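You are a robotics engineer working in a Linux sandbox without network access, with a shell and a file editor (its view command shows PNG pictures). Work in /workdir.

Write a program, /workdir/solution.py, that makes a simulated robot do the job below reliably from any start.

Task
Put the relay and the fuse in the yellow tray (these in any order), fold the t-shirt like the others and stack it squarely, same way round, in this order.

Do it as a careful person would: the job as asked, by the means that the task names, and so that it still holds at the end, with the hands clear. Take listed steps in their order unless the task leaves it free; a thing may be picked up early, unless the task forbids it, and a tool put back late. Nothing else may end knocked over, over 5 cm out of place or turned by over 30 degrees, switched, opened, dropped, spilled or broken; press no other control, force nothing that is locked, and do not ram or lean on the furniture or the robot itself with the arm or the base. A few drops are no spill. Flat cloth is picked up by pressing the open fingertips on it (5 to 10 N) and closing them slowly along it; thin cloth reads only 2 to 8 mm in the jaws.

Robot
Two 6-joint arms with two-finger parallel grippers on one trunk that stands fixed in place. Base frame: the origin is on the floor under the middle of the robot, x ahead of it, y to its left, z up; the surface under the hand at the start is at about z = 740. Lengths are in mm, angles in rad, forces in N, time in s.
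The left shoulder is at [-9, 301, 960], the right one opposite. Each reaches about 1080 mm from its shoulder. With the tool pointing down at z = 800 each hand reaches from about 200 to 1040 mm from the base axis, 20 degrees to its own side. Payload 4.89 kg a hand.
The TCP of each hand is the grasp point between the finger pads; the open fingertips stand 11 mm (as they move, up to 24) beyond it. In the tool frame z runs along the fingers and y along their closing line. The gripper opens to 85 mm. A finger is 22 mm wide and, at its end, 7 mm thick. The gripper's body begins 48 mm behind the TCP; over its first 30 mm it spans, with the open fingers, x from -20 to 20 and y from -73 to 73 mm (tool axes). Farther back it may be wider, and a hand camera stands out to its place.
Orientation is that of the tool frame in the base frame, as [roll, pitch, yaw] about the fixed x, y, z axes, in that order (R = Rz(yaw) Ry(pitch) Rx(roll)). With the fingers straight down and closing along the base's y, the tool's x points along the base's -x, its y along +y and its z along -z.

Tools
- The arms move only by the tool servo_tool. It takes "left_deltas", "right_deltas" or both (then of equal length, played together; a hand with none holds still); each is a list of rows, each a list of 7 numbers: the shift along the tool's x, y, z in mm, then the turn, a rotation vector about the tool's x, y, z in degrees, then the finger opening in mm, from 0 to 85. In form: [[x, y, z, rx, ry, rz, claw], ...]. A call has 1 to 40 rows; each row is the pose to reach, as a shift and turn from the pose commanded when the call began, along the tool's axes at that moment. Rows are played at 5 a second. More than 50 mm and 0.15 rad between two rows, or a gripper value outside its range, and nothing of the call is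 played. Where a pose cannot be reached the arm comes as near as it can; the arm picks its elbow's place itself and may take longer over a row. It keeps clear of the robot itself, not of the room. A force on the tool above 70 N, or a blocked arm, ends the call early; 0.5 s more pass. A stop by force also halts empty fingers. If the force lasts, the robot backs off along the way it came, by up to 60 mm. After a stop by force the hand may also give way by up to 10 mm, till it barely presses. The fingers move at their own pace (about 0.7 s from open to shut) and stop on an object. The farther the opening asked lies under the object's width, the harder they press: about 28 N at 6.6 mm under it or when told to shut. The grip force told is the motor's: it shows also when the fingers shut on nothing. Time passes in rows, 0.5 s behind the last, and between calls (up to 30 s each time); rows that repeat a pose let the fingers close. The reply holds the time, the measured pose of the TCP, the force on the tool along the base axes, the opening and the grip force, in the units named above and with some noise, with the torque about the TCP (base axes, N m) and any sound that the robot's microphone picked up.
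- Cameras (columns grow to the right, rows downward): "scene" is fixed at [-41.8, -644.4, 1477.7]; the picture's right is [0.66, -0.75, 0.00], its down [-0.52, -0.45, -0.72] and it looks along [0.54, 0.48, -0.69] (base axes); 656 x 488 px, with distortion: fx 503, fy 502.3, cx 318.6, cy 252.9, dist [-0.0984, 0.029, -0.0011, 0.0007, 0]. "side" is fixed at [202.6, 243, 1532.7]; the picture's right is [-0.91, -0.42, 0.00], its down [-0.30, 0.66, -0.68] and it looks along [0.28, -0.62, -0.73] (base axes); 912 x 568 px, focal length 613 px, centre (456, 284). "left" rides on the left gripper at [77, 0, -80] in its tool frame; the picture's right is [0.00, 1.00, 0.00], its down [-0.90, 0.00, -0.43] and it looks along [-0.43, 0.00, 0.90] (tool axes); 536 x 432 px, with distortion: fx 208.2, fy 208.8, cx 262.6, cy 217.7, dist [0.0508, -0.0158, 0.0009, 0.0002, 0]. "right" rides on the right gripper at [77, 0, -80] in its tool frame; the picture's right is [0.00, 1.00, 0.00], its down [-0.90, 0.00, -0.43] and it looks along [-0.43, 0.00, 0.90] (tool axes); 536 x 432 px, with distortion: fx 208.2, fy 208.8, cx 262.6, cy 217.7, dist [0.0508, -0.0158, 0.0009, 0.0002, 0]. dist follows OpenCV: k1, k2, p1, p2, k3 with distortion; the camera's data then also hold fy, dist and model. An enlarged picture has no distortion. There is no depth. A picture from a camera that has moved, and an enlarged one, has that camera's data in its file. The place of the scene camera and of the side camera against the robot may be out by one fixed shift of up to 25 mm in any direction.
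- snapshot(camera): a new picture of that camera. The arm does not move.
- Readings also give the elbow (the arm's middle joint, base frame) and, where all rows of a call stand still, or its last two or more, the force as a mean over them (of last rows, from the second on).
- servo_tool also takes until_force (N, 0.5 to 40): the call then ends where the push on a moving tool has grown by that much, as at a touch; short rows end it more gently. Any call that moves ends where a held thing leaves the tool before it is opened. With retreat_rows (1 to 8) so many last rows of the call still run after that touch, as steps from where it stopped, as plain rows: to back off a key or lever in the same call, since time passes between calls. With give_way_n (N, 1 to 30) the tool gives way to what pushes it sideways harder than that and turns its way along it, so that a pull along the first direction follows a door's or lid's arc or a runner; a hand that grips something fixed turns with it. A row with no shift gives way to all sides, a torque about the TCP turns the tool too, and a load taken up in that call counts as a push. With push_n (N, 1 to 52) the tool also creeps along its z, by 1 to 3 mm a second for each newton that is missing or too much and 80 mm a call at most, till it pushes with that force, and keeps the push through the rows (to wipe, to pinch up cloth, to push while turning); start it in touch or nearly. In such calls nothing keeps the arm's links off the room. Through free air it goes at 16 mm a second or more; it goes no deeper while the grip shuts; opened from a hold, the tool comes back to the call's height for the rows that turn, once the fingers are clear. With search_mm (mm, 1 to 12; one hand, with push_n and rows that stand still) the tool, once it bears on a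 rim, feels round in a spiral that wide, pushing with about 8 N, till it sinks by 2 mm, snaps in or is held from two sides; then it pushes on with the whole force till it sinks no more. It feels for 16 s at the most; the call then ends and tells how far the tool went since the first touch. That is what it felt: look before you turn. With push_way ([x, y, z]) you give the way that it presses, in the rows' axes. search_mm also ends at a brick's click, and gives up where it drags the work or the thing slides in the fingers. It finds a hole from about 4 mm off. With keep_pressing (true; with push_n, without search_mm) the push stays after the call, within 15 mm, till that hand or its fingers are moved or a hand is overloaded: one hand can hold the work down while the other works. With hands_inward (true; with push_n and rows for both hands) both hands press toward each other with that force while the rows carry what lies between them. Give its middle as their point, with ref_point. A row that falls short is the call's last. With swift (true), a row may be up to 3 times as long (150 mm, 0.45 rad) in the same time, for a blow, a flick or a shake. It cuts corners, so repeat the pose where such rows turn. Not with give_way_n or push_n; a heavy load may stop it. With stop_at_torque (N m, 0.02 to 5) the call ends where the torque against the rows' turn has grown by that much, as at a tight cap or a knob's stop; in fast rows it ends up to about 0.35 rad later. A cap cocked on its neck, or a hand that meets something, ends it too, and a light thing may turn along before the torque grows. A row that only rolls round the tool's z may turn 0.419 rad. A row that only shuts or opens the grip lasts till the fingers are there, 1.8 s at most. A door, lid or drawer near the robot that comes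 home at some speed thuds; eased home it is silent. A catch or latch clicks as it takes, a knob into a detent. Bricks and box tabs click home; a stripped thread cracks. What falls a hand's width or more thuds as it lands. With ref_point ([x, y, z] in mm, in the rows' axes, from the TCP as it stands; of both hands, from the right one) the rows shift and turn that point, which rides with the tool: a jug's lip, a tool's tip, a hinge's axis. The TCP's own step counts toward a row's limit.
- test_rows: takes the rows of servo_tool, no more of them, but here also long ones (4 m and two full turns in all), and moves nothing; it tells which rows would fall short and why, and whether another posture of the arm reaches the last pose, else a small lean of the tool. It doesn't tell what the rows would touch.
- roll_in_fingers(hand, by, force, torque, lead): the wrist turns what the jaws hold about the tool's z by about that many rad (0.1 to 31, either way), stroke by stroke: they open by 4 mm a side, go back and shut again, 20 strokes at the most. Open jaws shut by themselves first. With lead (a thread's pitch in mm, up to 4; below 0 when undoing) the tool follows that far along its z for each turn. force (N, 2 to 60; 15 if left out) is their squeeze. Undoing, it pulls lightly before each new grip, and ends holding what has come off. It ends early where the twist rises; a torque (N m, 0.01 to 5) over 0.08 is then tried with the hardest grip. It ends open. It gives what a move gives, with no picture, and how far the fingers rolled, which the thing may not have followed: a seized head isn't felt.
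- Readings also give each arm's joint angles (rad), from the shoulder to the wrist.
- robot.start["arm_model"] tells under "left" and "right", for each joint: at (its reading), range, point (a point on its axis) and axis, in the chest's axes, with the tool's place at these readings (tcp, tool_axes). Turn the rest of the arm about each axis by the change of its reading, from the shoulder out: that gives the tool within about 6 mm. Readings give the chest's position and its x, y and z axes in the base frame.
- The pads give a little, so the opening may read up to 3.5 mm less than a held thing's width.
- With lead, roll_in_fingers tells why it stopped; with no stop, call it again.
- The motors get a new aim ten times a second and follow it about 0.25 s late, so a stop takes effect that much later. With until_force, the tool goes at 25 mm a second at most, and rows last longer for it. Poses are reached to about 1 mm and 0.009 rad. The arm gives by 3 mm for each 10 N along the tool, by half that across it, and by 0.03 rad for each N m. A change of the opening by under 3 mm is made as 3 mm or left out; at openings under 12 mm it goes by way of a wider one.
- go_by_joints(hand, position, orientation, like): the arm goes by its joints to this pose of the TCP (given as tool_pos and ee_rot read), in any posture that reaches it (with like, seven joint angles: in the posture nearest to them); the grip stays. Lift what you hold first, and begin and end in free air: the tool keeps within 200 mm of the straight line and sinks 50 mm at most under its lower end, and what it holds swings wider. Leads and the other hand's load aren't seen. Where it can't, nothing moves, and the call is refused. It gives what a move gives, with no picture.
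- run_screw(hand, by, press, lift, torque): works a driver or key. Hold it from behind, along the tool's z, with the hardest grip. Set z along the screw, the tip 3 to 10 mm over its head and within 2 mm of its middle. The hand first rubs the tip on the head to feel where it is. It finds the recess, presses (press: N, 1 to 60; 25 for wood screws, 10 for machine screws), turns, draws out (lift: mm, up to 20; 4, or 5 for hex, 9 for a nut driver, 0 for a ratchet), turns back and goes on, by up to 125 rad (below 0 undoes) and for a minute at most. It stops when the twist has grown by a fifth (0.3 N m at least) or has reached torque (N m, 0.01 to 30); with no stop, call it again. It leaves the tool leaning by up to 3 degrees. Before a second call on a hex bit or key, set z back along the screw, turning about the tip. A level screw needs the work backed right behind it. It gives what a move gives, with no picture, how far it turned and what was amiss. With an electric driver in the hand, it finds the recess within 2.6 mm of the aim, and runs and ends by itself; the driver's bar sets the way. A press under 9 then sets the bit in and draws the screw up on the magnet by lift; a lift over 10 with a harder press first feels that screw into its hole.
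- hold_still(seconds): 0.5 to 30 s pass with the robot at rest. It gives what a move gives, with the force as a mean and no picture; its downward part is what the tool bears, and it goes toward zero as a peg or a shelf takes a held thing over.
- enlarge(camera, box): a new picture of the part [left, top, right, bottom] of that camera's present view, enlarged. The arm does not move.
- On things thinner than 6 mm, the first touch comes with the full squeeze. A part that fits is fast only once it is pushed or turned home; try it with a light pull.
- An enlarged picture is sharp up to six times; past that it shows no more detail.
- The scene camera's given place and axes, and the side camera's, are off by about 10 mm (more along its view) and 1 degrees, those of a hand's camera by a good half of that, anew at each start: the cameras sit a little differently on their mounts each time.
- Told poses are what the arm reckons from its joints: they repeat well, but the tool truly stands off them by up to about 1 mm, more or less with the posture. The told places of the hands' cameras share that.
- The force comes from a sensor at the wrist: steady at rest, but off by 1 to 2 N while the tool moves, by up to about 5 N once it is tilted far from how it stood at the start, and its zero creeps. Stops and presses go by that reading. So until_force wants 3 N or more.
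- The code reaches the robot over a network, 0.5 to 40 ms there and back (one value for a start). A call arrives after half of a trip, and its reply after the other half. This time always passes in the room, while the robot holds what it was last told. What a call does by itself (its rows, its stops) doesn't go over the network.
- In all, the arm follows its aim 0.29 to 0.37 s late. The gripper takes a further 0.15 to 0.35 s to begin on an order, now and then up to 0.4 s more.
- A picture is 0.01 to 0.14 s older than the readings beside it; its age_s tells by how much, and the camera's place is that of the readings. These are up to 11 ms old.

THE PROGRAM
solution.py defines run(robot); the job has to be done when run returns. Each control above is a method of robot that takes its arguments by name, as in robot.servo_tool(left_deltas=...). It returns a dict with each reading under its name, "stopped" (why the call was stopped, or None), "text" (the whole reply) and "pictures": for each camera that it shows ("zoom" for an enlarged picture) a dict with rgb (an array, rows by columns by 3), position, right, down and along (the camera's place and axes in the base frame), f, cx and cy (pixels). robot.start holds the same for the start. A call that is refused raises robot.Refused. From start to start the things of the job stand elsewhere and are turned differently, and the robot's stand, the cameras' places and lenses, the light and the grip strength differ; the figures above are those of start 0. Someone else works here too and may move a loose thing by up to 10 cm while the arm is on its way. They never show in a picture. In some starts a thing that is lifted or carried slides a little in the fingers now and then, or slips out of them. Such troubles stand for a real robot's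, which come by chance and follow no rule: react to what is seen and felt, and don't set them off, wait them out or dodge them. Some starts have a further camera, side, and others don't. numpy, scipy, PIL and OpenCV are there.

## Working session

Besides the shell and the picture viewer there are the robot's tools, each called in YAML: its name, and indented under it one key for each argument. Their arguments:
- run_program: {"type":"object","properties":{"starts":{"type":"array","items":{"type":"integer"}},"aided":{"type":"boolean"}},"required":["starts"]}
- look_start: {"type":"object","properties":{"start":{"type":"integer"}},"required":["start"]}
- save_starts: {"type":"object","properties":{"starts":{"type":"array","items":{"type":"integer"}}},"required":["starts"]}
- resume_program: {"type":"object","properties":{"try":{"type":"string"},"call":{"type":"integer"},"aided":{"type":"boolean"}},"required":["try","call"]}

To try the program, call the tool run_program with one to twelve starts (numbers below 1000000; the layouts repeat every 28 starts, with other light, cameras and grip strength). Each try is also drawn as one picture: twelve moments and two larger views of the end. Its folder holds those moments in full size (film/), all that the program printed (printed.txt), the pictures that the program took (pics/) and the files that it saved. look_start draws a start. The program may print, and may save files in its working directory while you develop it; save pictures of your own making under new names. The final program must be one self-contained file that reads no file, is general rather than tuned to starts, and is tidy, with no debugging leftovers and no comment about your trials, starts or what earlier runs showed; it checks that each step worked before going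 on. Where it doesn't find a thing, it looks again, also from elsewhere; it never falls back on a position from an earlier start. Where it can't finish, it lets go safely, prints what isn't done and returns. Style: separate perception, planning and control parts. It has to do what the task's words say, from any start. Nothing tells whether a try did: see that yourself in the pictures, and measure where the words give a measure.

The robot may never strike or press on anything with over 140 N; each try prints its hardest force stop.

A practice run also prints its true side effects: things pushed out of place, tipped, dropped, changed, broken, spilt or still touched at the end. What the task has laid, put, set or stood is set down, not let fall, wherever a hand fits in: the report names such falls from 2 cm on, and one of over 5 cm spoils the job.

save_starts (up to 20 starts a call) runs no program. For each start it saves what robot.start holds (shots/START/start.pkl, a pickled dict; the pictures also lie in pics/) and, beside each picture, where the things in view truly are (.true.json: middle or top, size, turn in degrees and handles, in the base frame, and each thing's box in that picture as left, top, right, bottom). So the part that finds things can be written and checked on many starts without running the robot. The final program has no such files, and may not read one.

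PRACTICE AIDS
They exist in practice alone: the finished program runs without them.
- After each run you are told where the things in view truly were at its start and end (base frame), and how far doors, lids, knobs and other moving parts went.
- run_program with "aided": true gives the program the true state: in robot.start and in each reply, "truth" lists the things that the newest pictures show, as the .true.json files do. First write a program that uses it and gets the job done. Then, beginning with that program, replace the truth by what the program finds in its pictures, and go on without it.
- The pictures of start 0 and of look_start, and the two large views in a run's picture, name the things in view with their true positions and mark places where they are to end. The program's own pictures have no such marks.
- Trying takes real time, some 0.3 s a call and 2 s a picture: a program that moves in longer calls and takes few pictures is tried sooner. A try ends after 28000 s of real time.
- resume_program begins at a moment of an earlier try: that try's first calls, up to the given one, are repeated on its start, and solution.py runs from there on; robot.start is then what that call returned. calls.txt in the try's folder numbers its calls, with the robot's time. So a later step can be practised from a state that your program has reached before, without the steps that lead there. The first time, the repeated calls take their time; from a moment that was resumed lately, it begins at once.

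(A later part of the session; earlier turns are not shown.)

```bash
cd /workdir; cat sim/cloth.py; cat sim/lab.py sim/tr.py sim/run.py sim/mkheap.py sim/mkheap2.py sim/mklay.py; cat dev/ortho.py dev/ov.py dev/mont.py
```

```text
import numpy as np
from jit import Jit
J = Jit(); MV, MT, MC = 3000, 6000, 60000
P = J.array('P', 'v', MV); Q = J.array('Q', 'v', MV); U = J.array('U', 'v', MV); FB = J.array('FB', 'v', MV); RP = J.array('RP', 'v', MV)
E = J.array('E', 'i', 3 * MT, 2); EL = J.array('EL', 'f', 3 * MT, 3)
BI = J.array('BI', 'i', 3 * MT, 4); BK = J.array('BK', 'v', 3 * MT)
T = J.array('T', 'i', MT, 3); CI = J.array('CI', 'i', MC, 4); CS = J.array('CS', 'f', MC)
HEAD = J.array('HEAD', 'i', 32768); NXT = J.array('NXT', 'i', MV); CELL = J.array('CELL', 'i', MV)
SP = J.array('SP', 'v', 64); SV = J.array('SV', 'v', 64); SR = J.array('SR', 'f', 64); SI = J.array('SI', 'i', 4000, 4); SB = J.array('SB', 'v', 4000)
AI = J.array('AI', 'i', 200, 3); AB = J.array('AB', 'v', 200); AP = J.array('AP', 'v', 200); AV = J.array('AV', 'v', 200); AF = J.array('AF', 'v', 200)
BX = J.array('BX', 'v', 6, 5); BT = J.array('BT', 'i', 6); NEAR = J.array('NEAR', 'i', MV)
N = J.array('N', 'i', 16); F = J.array('F', 'f', 16)
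DT = 0.0004
J.const.update(NV=0, NE=1, NB=2, NT=3, NC=4, NS=5, NSC=6, NA=7, NBX=8, DT=DT, H=2.6, MUC=0, DRAG=1, TAU=2, VMAX=3, QD=4)
NV, NE, NB, NT, NC, NS, NSC, NA, NBX = range(9); MUC, DRAG, TAU, VMAX, QD = range(5)
@J.macro
def key(i, j, k): return (i & 31) + ((j & 31) << 5) + ((k & 31) << 10)
@J.kernel
def broad():
    vm = 0.0
    for i in range(N[NV]): HEAD[CELL[i]] = -1
    for i in range(N[NV]):
        p = P[i] * 0.03125
        k = key(int(X(p)), int(Y(p)), int(Z(p)))
        CELL[i] = k; NXT[i] = HEAD[k]; HEAD[k] = i
        vm = max(vm, dot(U[i], U[i]))
    F[VMAX] = sqrt(vm)
    mg = (min(sqrt(vm), 1500.0) * 0.004 + 4.0) * vec(1, 1, 1)
    n = 0; m = 0
    for t in range(N[NT]):
        a = T[t, 0]; b = T[t, 1]; c = T[t, 2]
        pa = P[a]; pb = P[b]; pc = P[c]
        lo = min(min(pa, pb), pc) - mg; hi = max(max(pa, pb), pc) + mg
        e1 = pb - pa; e2 = pc - pa; nn = cross(e1, e2); ia = rcp(dot(nn, nn) + 0.001); nu = nn * sqrt(ia)
        g1 = cross(e2, nn) * ia; g2 = cross(nn, e1) * ia; ut = (U[a] + U[b] + U[c]) * 0.3333
        for i in range(int(X(lo) * 0.03125), int(X(hi) * 0.03125) + 1):
            for j in range(int(Y(lo) * 0.03125), int(Y(hi) * 0.03125) + 1):
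                for k in range(int(Z(lo) * 0.03125), int(Z(hi) * 0.03125) + 1):
                    w = HEAD[key(i, j, k)]
                    while w >= 0:
                        v = w; w = NXT[w]
                        p = P[v]; o = max(lo - p, p - hi) ; o = max(o, 0.0)
                        if dot(o, o) > 0.0 or v == a or v == b or v == c: continue
                        r = p - pa; d = dot(r, nu); ur = U[v] - ut
                        if abs(d) > H + 1.0 + abs(dot(ur, nu)) * 0.006: continue
                        b1 = dot(r, g1); b2 = dot(r, g2)
                        if min(min(b1, b2), 1.0 - b1 - b2) < -0.06 - sqrt(dot(ur, ur)) * 0.0002: continue
                        if n < 59000:
                            CI[n, 0] = v; CI[n, 1] = a; CI[n, 2] = b; CI[n, 3] = c
                            CS[n] = 1.0
                            if d < 0.0: CS[n] = -1.0
                            n += 1
        for s in range(N[NS]):
            r = SP[s] - pa; rr = SR[s] + 45.0
            if dot(r, r) > rr * rr: continue
            b1 = dot(r, g1); b2 = dot(r, g2); b0 = 1.0 - b1 - b2
            if b1 < 0.0: b1 = 0.0; b2 = min(max(dot(r, e2) / dot(e2, e2), 0.0), 1.0)
            elif b2 < 0.0: b2 = 0.0; b1 = min(max(dot(r, e1) / dot(e1, e1), 0.0), 1.0)
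            elif b0 < 0.0:
                o = e2 - e1; b2 = min(max(dot(r - e1, o) / dot(o, o), 0.0), 1.0); b1 = 1.0 - b2
            o = r - e1 * b1 - e2 * b2; rr = SR[s] + 4.0
            if dot(o, o) < rr * rr and m < 3990 and NEAR[a] + NEAR[b] + NEAR[c] == 0:
                SI[m, 0] = s; SI[m, 1] = a; SI[m, 2] = b; SI[m, 3] = c
                SB[m] = vec(1, 0, 0) * (1.0 - b1 - b2) + vec(0, 1, 0) * b1 + vec(0, 0, 1) * b2; m += 1
    N[NC] = n; N[NSC] = m
@J.kernel
def forces():
    tau = F[TAU]
    for i in range(N[NV]):
        RP[i] = P[i] + U[i] * tau
        FB[i] = vec(0, 0, -9810) - U[i] * F[DRAG]
    for i in range(N[NB]):
        a = BI[i, 0]; b = BI[i, 1]; c = BI[i, 2]; d = BI[i, 3]; k = BK[i]
        pa = RP[a]; cv = (RP[b] - pa) * Y(k) + (RP[c] - pa) * Z(k) + (RP[d] - pa) * W(k)
        FB[a] -= cv * X(k); FB[b] -= cv * Y(k); FB[c] -= cv * Z(k); FB[d] -= cv * W(k)
@J.kernel
def sub():
    for i in range(N[NV]):
        p = P[i]; Q[i] = p; P[i] = p + (U[i] + FB[i] * DT) * DT
    for i in range(N[NS]): SP[i] += SV[i] * DT
    for i in range(N[NE]):
        a = E[i, 0]; b = E[i, 1]; pa = P[a]; pb = P[b]; d = pb - pa
        s = 1.0 - EL[i, 0] / sqrt(dot(d, d) + 0.0001)
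        d = d * (max(s, 0.0) * EL[i, 1] + min(s, 0.0) * EL[i, 2]); P[a] = pa + d; P[b] = pb - d
    for i in range(N[NA]):
        a = AI[i, 0]; b = AI[i, 1]; c = AI[i, 2]; w = AB[i]; AP[i] += AV[i] * DT
        d = (AP[i] - P[a] * X(w) - P[b] * Y(w) - P[c] * Z(w)) * 0.5 / dot(w, w)
        P[a] += d * X(w); P[b] += d * Y(w); P[c] += d * Z(w); AF[i] += d
    for i in range(N[NSC]):
        k = SI[i, 0]; a = SI[i, 1]; b = SI[i, 2]; c = SI[i, 3]; w = SB[i]
        p = P[a] * X(w) + P[b] * Y(w) + P[c] * Z(w); d = p - SP[k]; l = sqrt(dot(d, d) + 0.0001); pen = min(SR[k] - l, 0.3)
        if pen <= 0.0: continue
        n = d / l; r = p - Q[a] * X(w) - Q[b] * Y(w) - Q[c] * Z(w) - SV[k] * DT; r -= n * dot(r, n)
        d = (n * pen - r * min(1.0, 0.4 * pen * rsqrt(dot(r, r) + 1e-12))) * 0.5 / dot(w, w)
        P[a] += d * X(w); P[b] += d * Y(w); P[c] += d * Z(w)
    mu = F[MUC]
    for i in range(N[NC]):
        v = CI[i, 0]; a = CI[i, 1]; b = CI[i, 2]; c = CI[i, 3]
        pa = P[a]; pb = P[b]; pc = P[c]; p = P[v]; e1 = pb - pa; e2 = pc - pa; nn = cross(e1, e2); il = rsqrt(dot(nn, nn) + 0.001)
        r = p - pa; n = nn * il * CS[i]; pen = H - dot(r, n)
        if pen <= 0.0: continue
        il = il * il; b1 = dot(r, cross(e2, nn)) * il; b2 = dot(r, cross(nn, e1)) * il; b0 = 1.0 - b1 - b2
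        if min(min(b0, b1), b2) < -0.03: continue
        pen = min(pen, 0.05)
        r = p - Q[v] - (pa - Q[a]) * b0 - (pb - Q[b]) * b1 - (pc - Q[c]) * b2; r -= n * dot(r, n)
        d = (n * pen - r * min(1.0, mu * pen * rsqrt(dot(r, r) + 1e-14))) * rcp(1.0 + b0 * b0 + b1 * b1 + b2 * b2)
        P[v] = p + d; P[a] = pa - d * b0; P[b] = pb - d * b1; P[c] = pc - d * b2
    for k in range(N[NBX]):
        cen = BX[k, 0]; ax = BX[k, 1]; ay = BX[k, 2]; hs = BX[k, 3]; rad = X(BX[k, 4]); mu = Y(BX[k, 4]); top = Z(cen) + Z(hs) + rad
        for i in range(N[NV]):
            p = P[i]
            if Z(p) > top: continue
            r = p - cen; x = dot(r, ax); y = dot(r, ay)
            d = r - ax * min(max(x, -X(hs)), X(hs)) - ay * min(max(y, -Y(hs)), Y(hs)) - vec(0, 0, 1) * min(max(Z(r), -Z(hs)), Z(hs))
            l = sqrt(dot(d, d) + 1e-12); pen = rad - l
            if pen <= 0.0: continue
            n = d / l; r = p - Q[i]; r -= n * dot(r, n); BT[k] += 1
            P[i] = p + n * pen - r * min(1.0, mu * pen * rsqrt(dot(r, r) + 1e-14))
    for i in range(N[NV]): U[i] = (P[i] - Q[i]) * (1.0 / DT)
@J.kernel
def step20ms():
    for i in range(5):
        broad()
        for j in range(5):
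            forces()
            for k in range(2): sub()
ORIGIN = np.array([600., -250., 740.])
PATTERN = dict(w=238., length=660., shoulder=590., pit=380., tip=(371., 489.), low=(286., 363.), neck=85., drop=(85., 22.))
def pattern(h=25., w=230., length=600., shoulder=570., pit=385., tip=None, low=None, neck=85., drop=(75., 20.)):
    """two panels sewn along sides, sleeves and shoulders; returns uv, layer(+1 front,-1 back,0 seam), tris, tri layer"""
    nu = 2 * round(w / h); n1 = round(pit / h); n2 = round((shoulder - pit) / h); ns = max(2, round((tip[0] - w) / h * 1.1))
    ids = {}; uv = []; lay = []; tris = []; tl = []; quads = []
    us = np.linspace(-w, w, nu + 1); neck = abs(us[np.argmin(abs(us - neck))])
    for L in (1, -1):
        def vid(i, j):
            a = abs(i - nu // 2) - nu // 2; sg = np.sign(i - nu // 2); t = (j - n1) / n2
            if a <= 0:
                u = us[i]; top = length - (abs(u) - neck) / (w - neck) * (length - shoulder) if abs(u) >= neck else length - drop[L < 0] * np.sqrt(1 - (u / neck) ** 2) ** 1.3
                p = (u, j / n1 * pit if j <= n1 else pit + t * (top - pit)); seam = (a == 0 and j <= n1) or (j == n1 + n2 and abs(u) >= neck - 1e-6)
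            else:
                q = (1 - a / ns) * np.array([w, pit + t * (shoulder - pit)]) + a / ns * ((1 - t) * np.array(low) + t * np.array(tip)); p = (sg * q[0], q[1]); seam = j in (n1, n1 + n2)
            k = (i, j, 0 if seam else L)
            if k not in ids: ids[k] = len(uv); uv.append(p); lay.append(k[2])
            return ids[k]
        for i in range(-ns, nu + ns):
            for j in range(0 if 0 <= i < nu else n1, n1 + n2):
                a, b, c, d = vid(i, j), vid(i + 1, j), vid(i + 1, j + 1), vid(i, j + 1); quads.append((a, b, c, d))
                tt = [(a, b, c), (a, c, d)] if (i + j) % 2 else [(a, b, d), (b, c, d)]
                if any(all(lay[x] == 0 for x in t) for t in tt): tt = [(a, b, d), (b, c, d)] if (i + j) % 2 else [(a, b, c), (a, c, d)]
                tris += tt; tl += [L, L]
    return np.array(uv), np.array(lay), np.array(tris), np.array(tl), np.array(quads)
class Cloth:
    def __init__(s, Lg=22., shear=.05, comp=.1, mu_c=.5, drag=.7, tau=.0015, h=25., pat=None):
        s.pat = pat or PATTERN
        s.uv, s.lay, s.tri, s.tl, quads = pattern(h, **s.pat); n = s.n = len(s.uv); uv = s.uv
        side = {tuple(sorted((q[i], q[(i + 1) % 4]))) for q in quads for i in range(4)}
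        em = {}
        for t, L in zip(s.tri, s.tl):
            for i in range(3): em.setdefault(tuple(sorted((t[i], t[(i + 1) % 3]))), []).append((t[(i + 2) % 3], L))
        ed = list(em); np.random.RandomState(0).shuffle(ed); e = np.array(ed); st = np.array([k in side for k in ed])
        E[:len(e)] = e; EL[:len(e), 0] = np.linalg.norm(uv[e[:, 0]] - uv[e[:, 1]], axis=1); EL[:len(e), 1] = np.where(st, .5, .5 * shear); EL[:len(e), 2] = np.where(st, .5 * comp, .5 * min(comp, shear))
        cr = lambda a, b: abs(a[0] * b[1] - a[1] * b[0]); cot = lambda a, b: a @ b / cr(a, b)
        area = sum(cr(uv[t[1]] - uv[t[0]], uv[t[2]] - uv[t[0]]) / 2 for t in s.tri); nb = 0
        for (a, b) in ed:
            o = em[a, b]
            if len(o) != 2 or o[0][1] != o[1][1]: continue
            c, d = o[0][0], o[1][0]; e0 = uv[b] - uv[a]; e1, e2, e3, e4 = uv[c] - uv[a], uv[d] - uv[a], uv[c] - uv[b], uv[d] - uv[b]
            c1, c2, c3, c4 = cot(e0, e1), cot(e0, e2), cot(-e0, e3), cot(-e0, e4); A = (cr(e0, e1) + cr(e0, e2)) / 2
            BI[nb] = a, b, c, d; BK[nb] = np.array([c3 + c4, c1 + c2, -c1 - c3, -c2 - c4]) * np.sqrt(9810 * Lg ** 3 / (area / n) / A); BK[nb] *= min(1, 290 / np.linalg.norm(BK[nb])); nb += 1
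        T[:len(s.tri)] = s.tri; N[:] = 0; N[NV], N[NE], N[NB], N[NT] = n, len(e), nb, len(s.tri); HEAD[:] = -1; CELL[:] = 0; NEAR[:] = 0
        F[MUC], F[DRAG], F[TAU] = mu_c, drag, tau; U[:] = 0; P[:] = 0
        near = lambda p, L=None: int(np.argmin(np.linalg.norm(uv - p, axis=1) + (0 if L is None else 1e3 * (s.lay != L))))
        w, tip = s.pat['w'], s.pat['tip']; s.near = near
        s.corners = [near((-w, 0)), near((w, 0)), near((-tip[0], tip[1])), near(tip)]; s.neck = near((0, 2000), -1); s.neck = near((0, s.pat['length']), -1)
    @property
    def x(s): return P[:s.n, :3] + ORIGIN
    def set(s, x): P[:s.n, :3] = x - ORIGIN; U[:] = 0
    def flat(s, hem, yaw, up=True):
        a = np.radians(yaw); v = np.array([np.cos(a), np.sin(a), 0]); sg = 1 if up else -1; u = sg * np.array([v[1], -v[0], 0])
        s.set(np.array([*hem, 743.5]) + s.uv[:, :1] * u + s.uv[:, 1:] * v + np.outer(s.lay * sg * 1.4, [0, 0, 1]))
def box(k, cen, size, yaw, rad, mu):
    a = np.radians(yaw); BX[k] = 0; BX[k, 0, :3] = np.array(cen) - ORIGIN; BX[k, 1, :2] = np.cos(a), np.sin(a); BX[k, 2, :2] = -np.sin(a), np.cos(a)
    BX[k, 3, :3] = np.array(size) / 2 - rad; BX[k, 4, :2] = rad + 1.3, mu; N[NBX] = max(N[NBX], k + 1)
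RV = J.array('RV', 'v', 12000); RA = J.array('RA', 'v', 12000); RB = J.array('RB', 'v', 12000); RT = J.array('RT', 'i', 20000, 3); RN = J.array('RN', 'i', 4)
ZB = J.array('ZB', 'f', 600000); IA = J.array('IA', 'v', 600000); IB = J.array('IB', 'v', 600000)
@J.kernel
def raster():
    w = RN[1]
    for t in range(RN[0]):
        a = RT[t, 0]; b = RT[t, 1]; c = RT[t, 2]; pa = RV[a]; pb = RV[b]; pc = RV[c]
        lo = min(min(pa, pb), pc); hi = max(max(pa, pb), pc); e1 = pb - pa; e2 = pc - pa; det = X(e1) * Y(e2) - X(e2) * Y(e1)
        if Z(lo) <= 0.0 or abs(det) < 1e-6: continue
        det = 1.0 / det
        for y in range(max(int(Y(lo)), 0), min(int(Y(hi)) + 1, RN[2])):
            for x in range(max(int(X(lo)), 0), min(int(X(hi)) + 1, w)):
                dx = x - X(pa); dy = y - Y(pa); b1 = (dx * Y(e2) - dy * X(e2)) * det; b2 = (dy * X(e1) - dx * Y(e1)) * det; b0 = 1.0 - b1 - b2
                if min(min(b0, b1), b2) < -1e-4: continue
                b0 *= Z(pa); b1 *= Z(pb); b2 *= Z(pc); z = b0 + b1 + b2; k = y * w + x
                if z > ZB[k]:
                    ZB[k] = z; IA[k] = (RA[a] * b0 + RA[b] * b1 + RA[c] * b2) / z; IB[k] = (RB[a] * b0 + RB[b] * b1 + RB[c] * b2) / z
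"""cloth-level experiments with ideal pinches"""
import os; os.environ['OPENBLAS_NUM_THREADS']='1'
import numpy as np, cv2, world, cloth as C, multiprocessing as mp
from world import V, Rz, norm, Z
cv2.setNumThreads(1)
class Lab(world.World):
    def __init__(s, **k):
        super().__init__(6, None, heap=-1, **k); s.pile=[450,-680,0]; C.box(1,(450,-680,729),(372,286,100),0,12,k.get('mu',.6)*1.2); s.held={}; s.fr=[]
        for h in s.h.values(): h.p=V(300,np.sign(h.p[1])*700,1300)
        for t in s.things.values(): t['p'][:2]=s.tray[:2]
    def grab(s,n,xy,r=17,top=None):
        x=s.c.x; d=norm(x[:,:2]-xy,axis=1); i=np.where(d<max(r,d.min()+6))[0]
        c=V(*xy,x[i,2].min()); s.held[n]=dict(i=i,off=x[i]-c,p=c,yaw=0)
    def drop(s,*ns):
        for n in ns or list(s.held): del s.held[n]
    def step(s,goal={}):
        k=0
        for n,h in s.held.items():
            p,yaw=goal.get(n,(h['p'],h['yaw'])); a=h['off']@Rz(h['yaw']).T+h['p']; b=h['off']@Rz(yaw).T+p
            for j,i in enumerate(h['i']): C.AI[k]=(i,(i+1)%s.c.n,(i+2)%s.c.n); C.AB[k,:3]=1,0,0; C.AP[k,:3]=a[j]-C.ORIGIN; C.AV[k,:3]=(b[j]-a[j])/.02; k+=1
            h['p'],h['yaw']=p,yaw
        C.N[C.NA]=k; C.N[C.NS]=0; C.step20ms()
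    def rest(s,t=.6):
        for _ in range(int(t/.02)): s.step()
    def go(s,speed=200,**ways):
        W={n:np.array([[*s.held[n]['p'],s.held[n]['yaw']]]+[[*w,s.held[n]['yaw']][:4] for w in ws],float) for n,ws in ways.items()}
        L=np.r_[0,np.cumsum(np.max([norm(np.diff(w[:,:3],axis=0),axis=1) for w in W.values()],0)+1e-3)]; m=int((L[-1]/speed+.4)/.02); t=(np.arange(m)+.5)*.02; pace=np.minimum(1,np.minimum(t,t[::-1])/.4)
        for u in np.cumsum(pace)/pace.sum()*L[-1]:
            g={n:np.array([np.interp(u,L,c) for c in w.T]) for n,w in W.items()}; s.step({n:(v[:3],v[3]) for n,v in g.items()})
    def shot(s,tag='',side=False):
        c=s.c.x.mean(0); c[2]=760
        im=s.view(c+V(-420,330,330),c+V(0,0,20),380,300,260) if side else s.view(c+V(-1,0,900),c,430,300,260,V(1,0,0))
        cv2.putText(im,tag,(3,12),0,.4,(0,0,0),1); s.fr.append(im)
    def packet(s,cen,yaw,up=True,half=140,chest=366):
        u,v=s.c.uv.T; z=-s.c.lay*1.4
        def fold(a,z,at,r):
            t=(a-at+r)/r; rr=r-z; th=np.clip(t,0,np.pi)
            return np.where(t<0,a,at-r+rr*np.sin(th)-np.maximum(t-np.pi,0)*r),np.where(t<0,z,r-rr*np.cos(th))
        u1,z1=fold(u,z,half,4); u2,z2=fold(-u,z,half,7); u=np.where(u>0,u1,-u2); z=np.where(s.c.uv[:,0]>0,z1,z2)
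        L=s.c.pat['length']; v,z=fold(L-v,z,chest,20); v=chest/2-v
        p=np.c_[v,u,z] if not up else np.c_[v,-u,43-z]
        s.c.set(p@Rz(yaw).T+V(*cen,745)); s.rest(1.2)
    def mat(s,u,v): return s.c.x[s.c.near((u,v))]
    def corner(s,dx,dy,yaw=0):
        x=s.c.x; return x[np.argmax(x[:,:2]@(Rz(yaw)@V(dx,dy,0))[:2]),:2]
def _one(a):
    f,k=a; s=Lab(**k); f(s); s.rest(); v=s.verdict(); s.shot(f.__name__); s.shot(str(v['edges']),True); return s.fr,f"{f.__name__} {k} {[(a,v[a]) for a in ('edges','top','fill','front','neck')]}"
def main(fs,ks,out='/workdir/view/a.jpg'):
    with mp.Pool(2,maxtasksperchild=1) as p: R=p.map(_one,[(f,k) for f in fs for k in ks],1)
    n=max(len(r[0]) for r in R); cv2.imwrite(out,np.vstack([np.hstack(r[0]+[r[0][0]*0]*(n-len(r[0]))) for r in R])[...,::-1]); [print(r[1]) for r in R]
from lab import *
def T1(s):
    s.packet((450,-370),0); s.shot(); s.grab('r',V(440,-498)); s.go(r=[(440,-510,790),(440,-650,795)]); s.shot('',1); s.go(r=[(440,-810,790)]); s.shot('',1); s.drop()
def T2(s):
    s.packet((560,-300),-40); s.shot(); p=s.corner(-1,-1,-40); s.grab('r',p+V(15,5)); s.go(r=[(p[0],p[1]-40,790),(340,-620,800,10)]); s.shot('',1); s.go(r=[(330,-760,795,30),(277,-810,790,40)]); s.shot('',1); s.drop()
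def walk(s):
    s.packet((450,-370),0); s.shot()
    for k,(dx,y) in enumerate(((-1,-610),(1,-700),(-1,-810),(1,-810))):
        p=s.corner(dx*.5,-1)+V(-dx*18,12); s.grab('r',p); s.go(r=[(p[0],p[1]-15,800),(450+dx*160,y,795)]); s.drop(); s.rest(.3)
        if k<2: s.shot('',1)
def T4(s):
    s.packet((450,-330),180,False); s.shot(); s.grab('r',V(620,-330)); s.go(300,r=[(560,-330,950),(480,-400,1180),(640,-680,1190)]); s.rest(1); s.shot('',1); s.go(r=[(610,-680,1110),(450,-680,930)]); s.shot('',1); s.go(r=[(330,-680,830),(277,-680,795)]); s.drop()
def T3(s):
    s.packet((450,-370),0,False); s.shot(); s.grab('r',V(440,-240)); s.go(300,r=[(440,-290,900),(440,-480,1050)]); s.shot('',1); s.go(r=[(440,-640,1020),(440,-760,880)]); s.shot('',1); s.go(r=[(440,-810,795)]); s.drop()
main([T1,T2,walk,T4,T3],[dict(Lg=20,h=20.)])
"""run.py prog.py starts [k=v ...]"""
import sys, os, runpy, shutil, traceback, time, io, contextlib, multiprocessing as mp
os.environ['OPENBLAS_NUM_THREADS'] = os.environ['OMP_NUM_THREADS'] = '1'
sys.path.insert(0, '/workdir/sim')
import numpy as np, cv2; cv2.setNumThreads(1)
import world
def one(a):
    prog, st, kw = a; kw = dict(kw); out = f"/tmp/{kw.pop('tag', 's')}/{st}"; shutil.rmtree(out, True); os.makedirs(out + '/pics'); os.chdir(out); t = time.time()
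    world.World.film_dt = kw.pop('film', 1.5); init = kw.pop('init', None); kw.setdefault('Lg', 32)
    w = world.World(st, out, **kw); buf = io.StringIO(); err = ''
    with contextlib.redirect_stdout(buf):
        try:
            g = runpy.run_path(prog, {'WORLD': w}); g[init or 'run'](w)
        except Exception: err = traceback.format_exc()[-700:]
    open('printed.txt', 'w').write(buf.getvalue() + err); w.frames.append(w.film()); fr = w.frames
    for p in range(0, len(fr), 30):
        f = fr[p:p + 30]; f += [f[0] * 0] * (-len(f) % 6); cv2.imwrite(f'film{p // 30}.jpg', np.vstack([np.hstack(f[i:i + 6]) for i in range(0, len(f), 6)])[..., ::-1])
    c = np.array([*w.c.x.mean(0)[:2], 760]); cv2.imwrite('end.png', w.view(c + [-150, 0, 330], c, 190, 400, 400, np.array([1., 0, 0]))[..., ::-1]); np.save('x.npy', w.c.x)
    return f"{st}: {w.verdict()} real {time.time() - t:.0f} {w.notes[:6]} {err}"
if __name__ == '__main__':
    starts = [x for a in sys.argv[2].split(',') for x in (range(int(a.split('-')[0]), int(a.split('-')[1]) + 1) if '-' in a else [int(a)])]
    def val(v):
        try: return eval(v, {'__builtins__': {}})
        except Exception: return v
    kw = {a.split('=')[0]: val(a.split('=')[1]) for a in sys.argv[3:]}; prog = f'/tmp/prog{os.getpid()}.py'; shutil.copy(sys.argv[1], prog)
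    with mp.Pool(2, maxtasksperchild=1) as p:
        for r in p.imap(one, [(prog, s, kw) for s in starts]): print(r.replace("'", ''), flush=True)
from cloth import *
import cloth as C
for seed in range(4):
    c=Cloth(Lg=32); box(0,(600,-250,640),(3000,3000,200),0,10,.6); r=np.random.RandomState(seed); c.flat((300,-250),0)
    v=c.near((r.uniform(-200,200),r.uniform(50,550)),1); N[NA]=1; AI[0]=v; AB[0]=(1,0,0,0); AP[0]=P[v]
    for tg,n in (((0,0,720),120),((0,0,720),100),((30,20,450),40),((-40,10,250),40),((20,-30,110),40)):
        AV[0,:3]=(np.array(tg)-AP[0,:3])/(n*.02)
        for i in range(n): step20ms()
    N[NA]=0
    for i in range(100): step20ms()
    x=c.x; x[:,:2]-=x[:,:2].mean(0); np.save(f'heap{seed}.npy',x); print(np.ptp(x,axis=0),F[VMAX])
from cloth import *
c=Cloth(Lg=32); box(0,(600,-250,640),(3000,3000,200),0,10,.6); c.flat((300,-250),0)
v=c.corners[3]; N[NA]=1; AI[0]=v; AB[0]=(1,0,0,0); AP[0]=P[v]
for tg,n in (((0,0,820),120),((0,0,820),100),((30,20,500),40),((-40,30,300),40),((0,-60,160),40),((0,-190,8),60)):
    AV[0,:3]=(np.array(tg)-AP[0,:3])/(n*.02)
    for i in range(n): step20ms()
N[NA]=0
for i in range(100): step20ms()
x=c.x; x[:,:2]-=x[:,:2].mean(0); np.save(f'heap4.npy',x); print(np.ptp(x,axis=0),x[c.corners].round())
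import json,glob,numpy as np
from world import NEAR
L={}
for k in range(28):
    th={}
    for f in glob.glob(f'/workdir/shots/{k}/pics/*.true.json'):
        for t in json.load(open(f))['things']: th.setdefault(t['name'],{}).update(t)
    th['yellow tray'].setdefault('centre',th['yellow tray'].get('top')); tr=th['yellow tray']; y0=th['wire reel']['centre'][1]-30 if 'wire reel' in th else tr['centre'][1]; r=np.random.RandomState(k); n=NEAR[k]
    g=lambda s:[*th[s]['centre'][:2],th[s]['yaw']] if s in th else [n+80,y0-100-60*len(s),0]
    L[k]=dict(near=n,y0=y0,tray=g('yellow tray'),relay=g('relay'),fuse=g('fuse'),heap=th['orange t-shirt']['centre'][:2],pile=[n+r.uniform(220,280),y0-r.uniform(800,900),r.uniform(-18,7)])
    print(k,n,y0,'wire reel' in th,'tray',np.subtract(L[k]['tray'],[n,y0,0]),'heap',np.subtract(L[k]['heap'],[n,y0]))
json.dump(L,open('layouts.json','w'))
import json,pickle,glob,numpy as np,cv2
def load(png):
    d=json.load(open(png[:-4]+'.json')); d={k:(np.array(v) if isinstance(v,list) else v) for k,v in d.items()}
    d['rgb']=cv2.imread(png)[:,:,::-1]; return d
def project(p,X):
    d=np.asarray(X,float)-p['position']; z=d@p['along']; zz=np.maximum(z,1e-3); x=d@p['right']/zz; y=d@p['down']/zz
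    r2=x*x+y*y
    if 'dist' in p:
        k1,k2,p1,p2,k3=p['dist']; s=1+k1*r2+k2*r2*r2+k3*r2**3
        x,y=x*s+2*p1*x*y+p2*(r2+2*x*x),y*s+p1*(r2+2*y*y)+2*p2*x*y
    u=p['cx']+p['f']*x; v=p['cy']+p.get('fy',p['f'])*y
    bad=(z<1)|(r2>3.2)
    return np.where(bad,-9999,u),np.where(bad,-9999,v)
def ortho(p,x0,x1,y0,y1,res=2,z=740):
    X,Y=np.meshgrid(np.arange(x1,x0,-res),np.arange(y1,y0,-res),indexing='ij')
    u,v=project(p,np.stack([X,Y,np.full(X.shape,z)],-1))
    return cv2.remap(np.ascontiguousarray(p['rgb']),u.astype('f4'),v.astype('f4'),cv2.INTER_LINEAR)
def grid(im,x0,x1,y0,y1,res,step=100):
    im=np.ascontiguousarray(im)
    for x in range(int(np.ceil(x0/step))*step,int(x1),step):
        r=int((x1-x)/res); im[r,::4]=255; cv2.putText(im,str(x),(0,r),0,0.35,(255,255,0),1)
    for y in range(int(np.ceil(y0/step))*step,int(y1),step):
        c=min(int((y1-y)/res),im.shape[1]-1); im[::4,c]=255; cv2.putText(im,str(y),(c,im.shape[0]-3),0,0.35,(255,255,0),1)
    return im
import sys,cv2,numpy as np
sys.path.insert(0,'/workdir/dev')
from ortho import *
# ov.py out cols res x0 x1 y0 y1 files...
out,cols,res,x0,x1,y0,y1=sys.argv[1],int(sys.argv[2]),*map(float,sys.argv[3:8]); ims=[]
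for f in sys.argv[8:]:
    im=grid(ortho(load(f),x0,x1,y0,y1,res,744),x0,x1,y0,y1,res); cv2.putText(im,f[-30:].replace('pics/',''),(40,12),0,.4,(255,255,0),1); ims.append(im)
ims+=[ims[0]*0]*(-len(ims)%cols)
cv2.imwrite(out,np.vstack([np.hstack(ims[i:i+cols]) for i in range(0,len(ims),cols)])[...,::-1])
import sys, cv2, numpy as np
def mont(files, cols, out, w=None, labels=None):
    ims=[]
    for i,f in enumerate(files):
        im=cv2.imread(f) if isinstance(f,str) else f
        if im is None: im=np.zeros((100,100,3),np.uint8)
        if w: im=cv2.resize(im,(w,int(im.shape[0]*w/im.shape[1])),interpolation=cv2.INTER_AREA)
        im=im.copy()
        lab=labels[i] if labels else (f[-28:] if isinstance(f,str) else str(i))
        cv2.putText(im,lab,(3,14),cv2.FONT_HERSHEY_SIMPLEX,0.45,(0,0,0),3)
        cv2.putText(im,lab,(3,14),cv2.FONT_HERSHEY_SIMPLEX,0.45,(0,255,255),1)
        ims.append(im)
    H=max(i.shape[0] for i in ims);W=max(i.shape[1] for i in ims)
    rows=(len(ims)+cols-1)//cols
    M=np.zeros((rows*H,cols*W,3),np.uint8)
    for k,im in enumerate(ims):
        r,c=divmod(k,cols);M[r*H:r*H+im.shape[0],c*W:c*W+im.shape[1]]=im
    cv2.imwrite(out,M)
if __name__=='__main__':
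    mont(sys.argv[4:],int(sys.argv[1]),sys.argv[3],int(sys.argv[2]) or None)
```

View /workdir/start0/pics/000_scene.png

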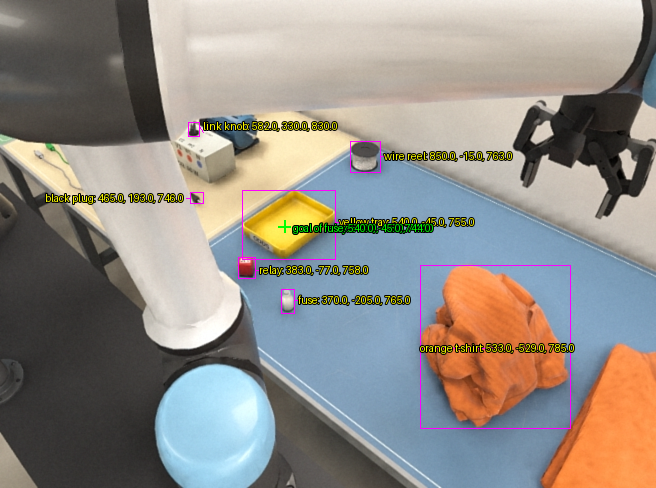

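```bash
cd /workdir; ls runs/010_start24/pics/*.png | xargs -n1 basename | tr '\n' ' '; echo; cat runs/010_start24/log.txt | cut -c1-220 | head -120
```

```text
000_left.png 000_right.png 000_scene.png 000_side.png 003_right.png 008_left.png 010_left.png 013_left.png 015_left.png 023_right.png 024_side.png 027_right.png 028_scene.png 030_right.png 035_side.png 036_scene.png 041_left.png 042_right.png 044_left.png 045_right.png 051_side.png 052_scene.png 057_left.png 058_right.png 060_left.png 061_right.png 067_side.png 068_scene.png 075_left.png 076_right.png 082_side.png 083_scene.png 
     [[586, -269, 795], [508, -314, 741], [562, -273, 741], [622, -401, 741]] [ 594. -319.  744.] top 873.0 open 0.13
     [[586, -269, 795], [508, -314, 741], [562, -273, 741], [622, -401, 741]] [ 594. -319.  744.] top 872.0 open 0.13
[t=4.5 real=26] down: L [470, 115, 1150] F[-0.1, 0.0, 0.2] g85.1 R [624, -251, 850] F[0.0, -0.4, 1.2] g59.9
[t=8.7 real=123] pinched: L [470, 115, 1150] F[0.1, 0.1, 0.0] g85.1 R [624, -252, 858] F[0.2, -0.7, 0.7] g3.6
[t=11.8 real=210] hung: L [389, -16, 1060] F[1.8, 0.1, -1.8] g85.1 R [600, -186, 1691] F[2.3, 0.2, -2.7] g3.6
     [[629, -190, 1509], [608, -273, 1263], [573, -130, 1059], [701, -180, 1306]] [ 639. -161. 1173.] top 1696.0 open 0.08
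     [[629, -185, 1508], [632, -275, 1265], [566, -164, 1057], [700, -171, 1306]] [ 634. -152. 1172.] top 1696.0 open 0.07
     [[627, -187, 1508], [613, -266, 1261], [565, -138, 1058], [696, -189, 1305]] [ 636. -156. 1172.] top 1696.0 open 0.07
     [[628, -188, 1509], [617, -274, 1263], [580, -158, 1056], [698, -183, 1305]] [ 639. -161. 1172.] top 1696.0 open 0.07
[t=21.9 real=341] caught: L [570, -151, 1074] F[3.1, -0.2, -2.5] g3.6 R [600, -186, 1690] F[2.7, 0.6, -3.1] g3.6
[t=31.2 real=520] hung: L [531, -305, 1562] F[4.1, -1.0, -4.0] g3.6 R [450, -495, 1300] F[0.2, -0.4, 0.8] g85.1
     [[471, -393, 837], [518, -248, 1069], [529, -303, 1552], [612, -372, 933]] [ 535. -259. 1260.] top 1587.0 open 0.08
[t=34.1 real=572] tip laid: L [530, 25, 1180] F[-0.2, 0.1, -0.1] g3.6 R [450, -495, 1300] F[-0.4, -0.6, 0.6] g85.1
     [[491, -382, 742], [512, -30, 741], [525, 31, 1182], [606, -301, 747]] [550.  15. 830.] top 1201.0 open 0.21
     [[491, -382, 742], [512, -30, 741], [525, 31, 1182], [606, -301, 747]] [553.  19. 830.] top 1201.0 open 0.21
[t=38.7 real=648] down: L [530, 24, 1180] F[-0.1, -0.2, -0.4] g3.6 R [494, -360, 764] F[-2.3, 0.2, 9.8] g50.0
[t=43.2 real=707] pinched: L [530, 25, 1180] F[0.2, -0.6, -0.3] g3.6 R [494, -360, 768] F[-0.8, -0.3, 6.8] g4.3
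corners 2 0
[t=45.8 real=747] stretched: L [816, 120, 1255] F[1.0, -0.4, -1.1] g3.6 R [815, -550, 1253] F[0.6, 0.8, -0.4] g4.3
     [[839, -587, 1241], [816, -310, 921], [810, 126, 1254], [861, -414, 844]] [865. -50. 944.] top 1278.0 open 0.18
[t=48.9 real=794] draped: L [305, 119, 776] F[0.6, -0.9, 0.3] g3.6 R [305, -550, 814] F[0.9, -0.6, 0.6] g4.0
[t=51.8 real=835] released: L [280, 119, 870] F[-0.1, -0.2, -0.2] g44.8 R [280, -550, 908] F[0.0, -1.1, 0.6] g44.8
[t=53.9 real=843] look: L [460, -45, 1181] F[0.1, 0.0, 0.2] g84.1 R [461, -386, 1180] F[0.2, -0.9, 1.0] g84.1
     [[320, -563, 815], [588, -317, 749], [289, 118, 753], [711, -426, 750]] [621. -58. 742.] top 817.0 open 0.56
try sleeves
     [[320, -563, 815], [588, -317, 749], [289, 118, 753], [711, -426, 750]] [621. -58. 742.] top 817.0 open 0.56
[t=57.3 real=863] down: L [342, 70, 765] F[-0.6, 0.2, 7.1] g46.1 R [678, -363, 764] F[-1.5, -0.4, 5.6] g45.5
[t=66.4 real=1017] pinched: L [343, 69, 768] F[0.7, -1.4, 4.1] g5.2 R [678, -363, 767] F[-0.4, 0.6, 1.9] g3.2
[t=69.3 real=1059] stretched: L [815, 47, 1344] F[1.5, -0.2, -1.5] g4.9 R [815, -477, 1344] F[0.8, 1.0, 0.4] g3.2
     [[855, -427, 784], [875, 34, 844], [845, 54, 1275], [841, -506, 1283]] [ 887. -217. 1193.] top 1341.0 open 0.17
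[t=72.7 real=1103] draped: L [295, 46, 776] F[1.0, 0.0, 0.6] g4.9 R [295, -477, 814] F[0.4, -0.5, 0.6] g3.2
[t=75.3 real=1125] released: L [270, 46, 870] F[0.0, -0.3, 0.4] g44.8 R [270, -477, 909] F[-0.1, -1.1, 0.4] g45.2
[t=77.2 real=1128] look: L [460, -45, 1181] F[0.1, -0.1, 0.7] g85.1 R [460, -385, 1180] F[-0.2, -0.9, 0.7] g85.1
     [[742, -438, 742], [744, 40, 743], [274, 103, 753], [313, -506, 766]] [ 434. -221.  746.] top 774.0 open 0.72
frame [(-238, 18), (238, -18), (335, 446), (-276, 451), (0, 310)]
try hem
hem 478.0041840821061
     [[742, -438, 742], [744, 40, 743], [274, 103, 753], [313, -506, 766]] [ 434. -221.  746.] top 774.0 open 0.72
[t=80.7 real=1146] down: L [726, 8, 765] F[0.5, 0.0, 3.6] g44.8 R [725, -406, 765] F[-0.8, -0.6, 6.1] g44.8
[t=85.1 real=1193] pinched: L [727, 8, 768] F[-1.0, -1.7, 1.0] g3.6 R [725, -405, 767] F[0.1, 0.0, 3.0] g4.3
[t=88.0 real=1222] stretched: L [815, -17, 1394] F[2.4, -0.2, -2.2] g3.6 R [815, -413, 1394] F[1.0, 0.2, -0.6] g4.0
     [[856, -415, 1373], [851, -10, 1386], [856, -31, 841], [862, -456, 868]] [ 785. -250.  742.] top 1405.0 open 0.14
[t=91.8 real=1263] draped: L [240, -18, 776] F[0.7, -0.3, 1.9] g3.6 R [240, -412, 775] F[1.1, -1.1, 0.9] g4.0
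[t=94.4 real=1285] released: L [215, -18, 870] F[0.4, 0.1, -0.1] g45.2 R [215, -412, 870] F[0.2, -1.0, 0.2] g45.2
no: a move was cut short: out of reach
try sleeves
no: a move was cut short: stopped in row 9 (right hand): the force on the tool passed its limit at 70 N (the readings are from after the stop); the commanded pose is now the measured one
try side
     [[254, -406, 753], [259, 9, 755], [728, 46, 749], [689, -408, 759]] [ 782. -246.  746.] top 778.0 open 0.78
[t=100.7 real=1297] down: L [834, -38, 762] F[-3.1, -0.2, 8.8] g45.5 R [832, -428, 762] F[-1.8, 0.1, 6.5] g45.2
[t=104.3 real=1302] pinched: L [834, -38, 764] F[-1.1, -1.3, 5.3] g0.0 R [832, -428, 764] F[0.1, 0.3, 4.1] g0.0
[t=106.8 real=1305] stretched: L [822, -27, 1399] F[3.0, 0.2, -1.9] g0.0 R [833, -404, 1401] F[1.1, 0.7, -0.2] g0.0
     [[254, -406, 753], [259, 9, 755], [728, 46, 749], [689, -408, 759]] [ 782. -246.  746.] top 778.0 open 0.78
```

```bash
cd /workdir; P=runs/010_start24/pics; python3 dev/mont.py 4 480 view/a.jpg $P/008_left.png $P/024_side.png $P/027_right.png $P/035_side.png $P/041_left.png $P/042_right.png $P/051_side.png $P/057_left.png $P/058_right.png $P/067_side.png $P/075_left.png $P/076_right.png
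```

```text
(no output)
```

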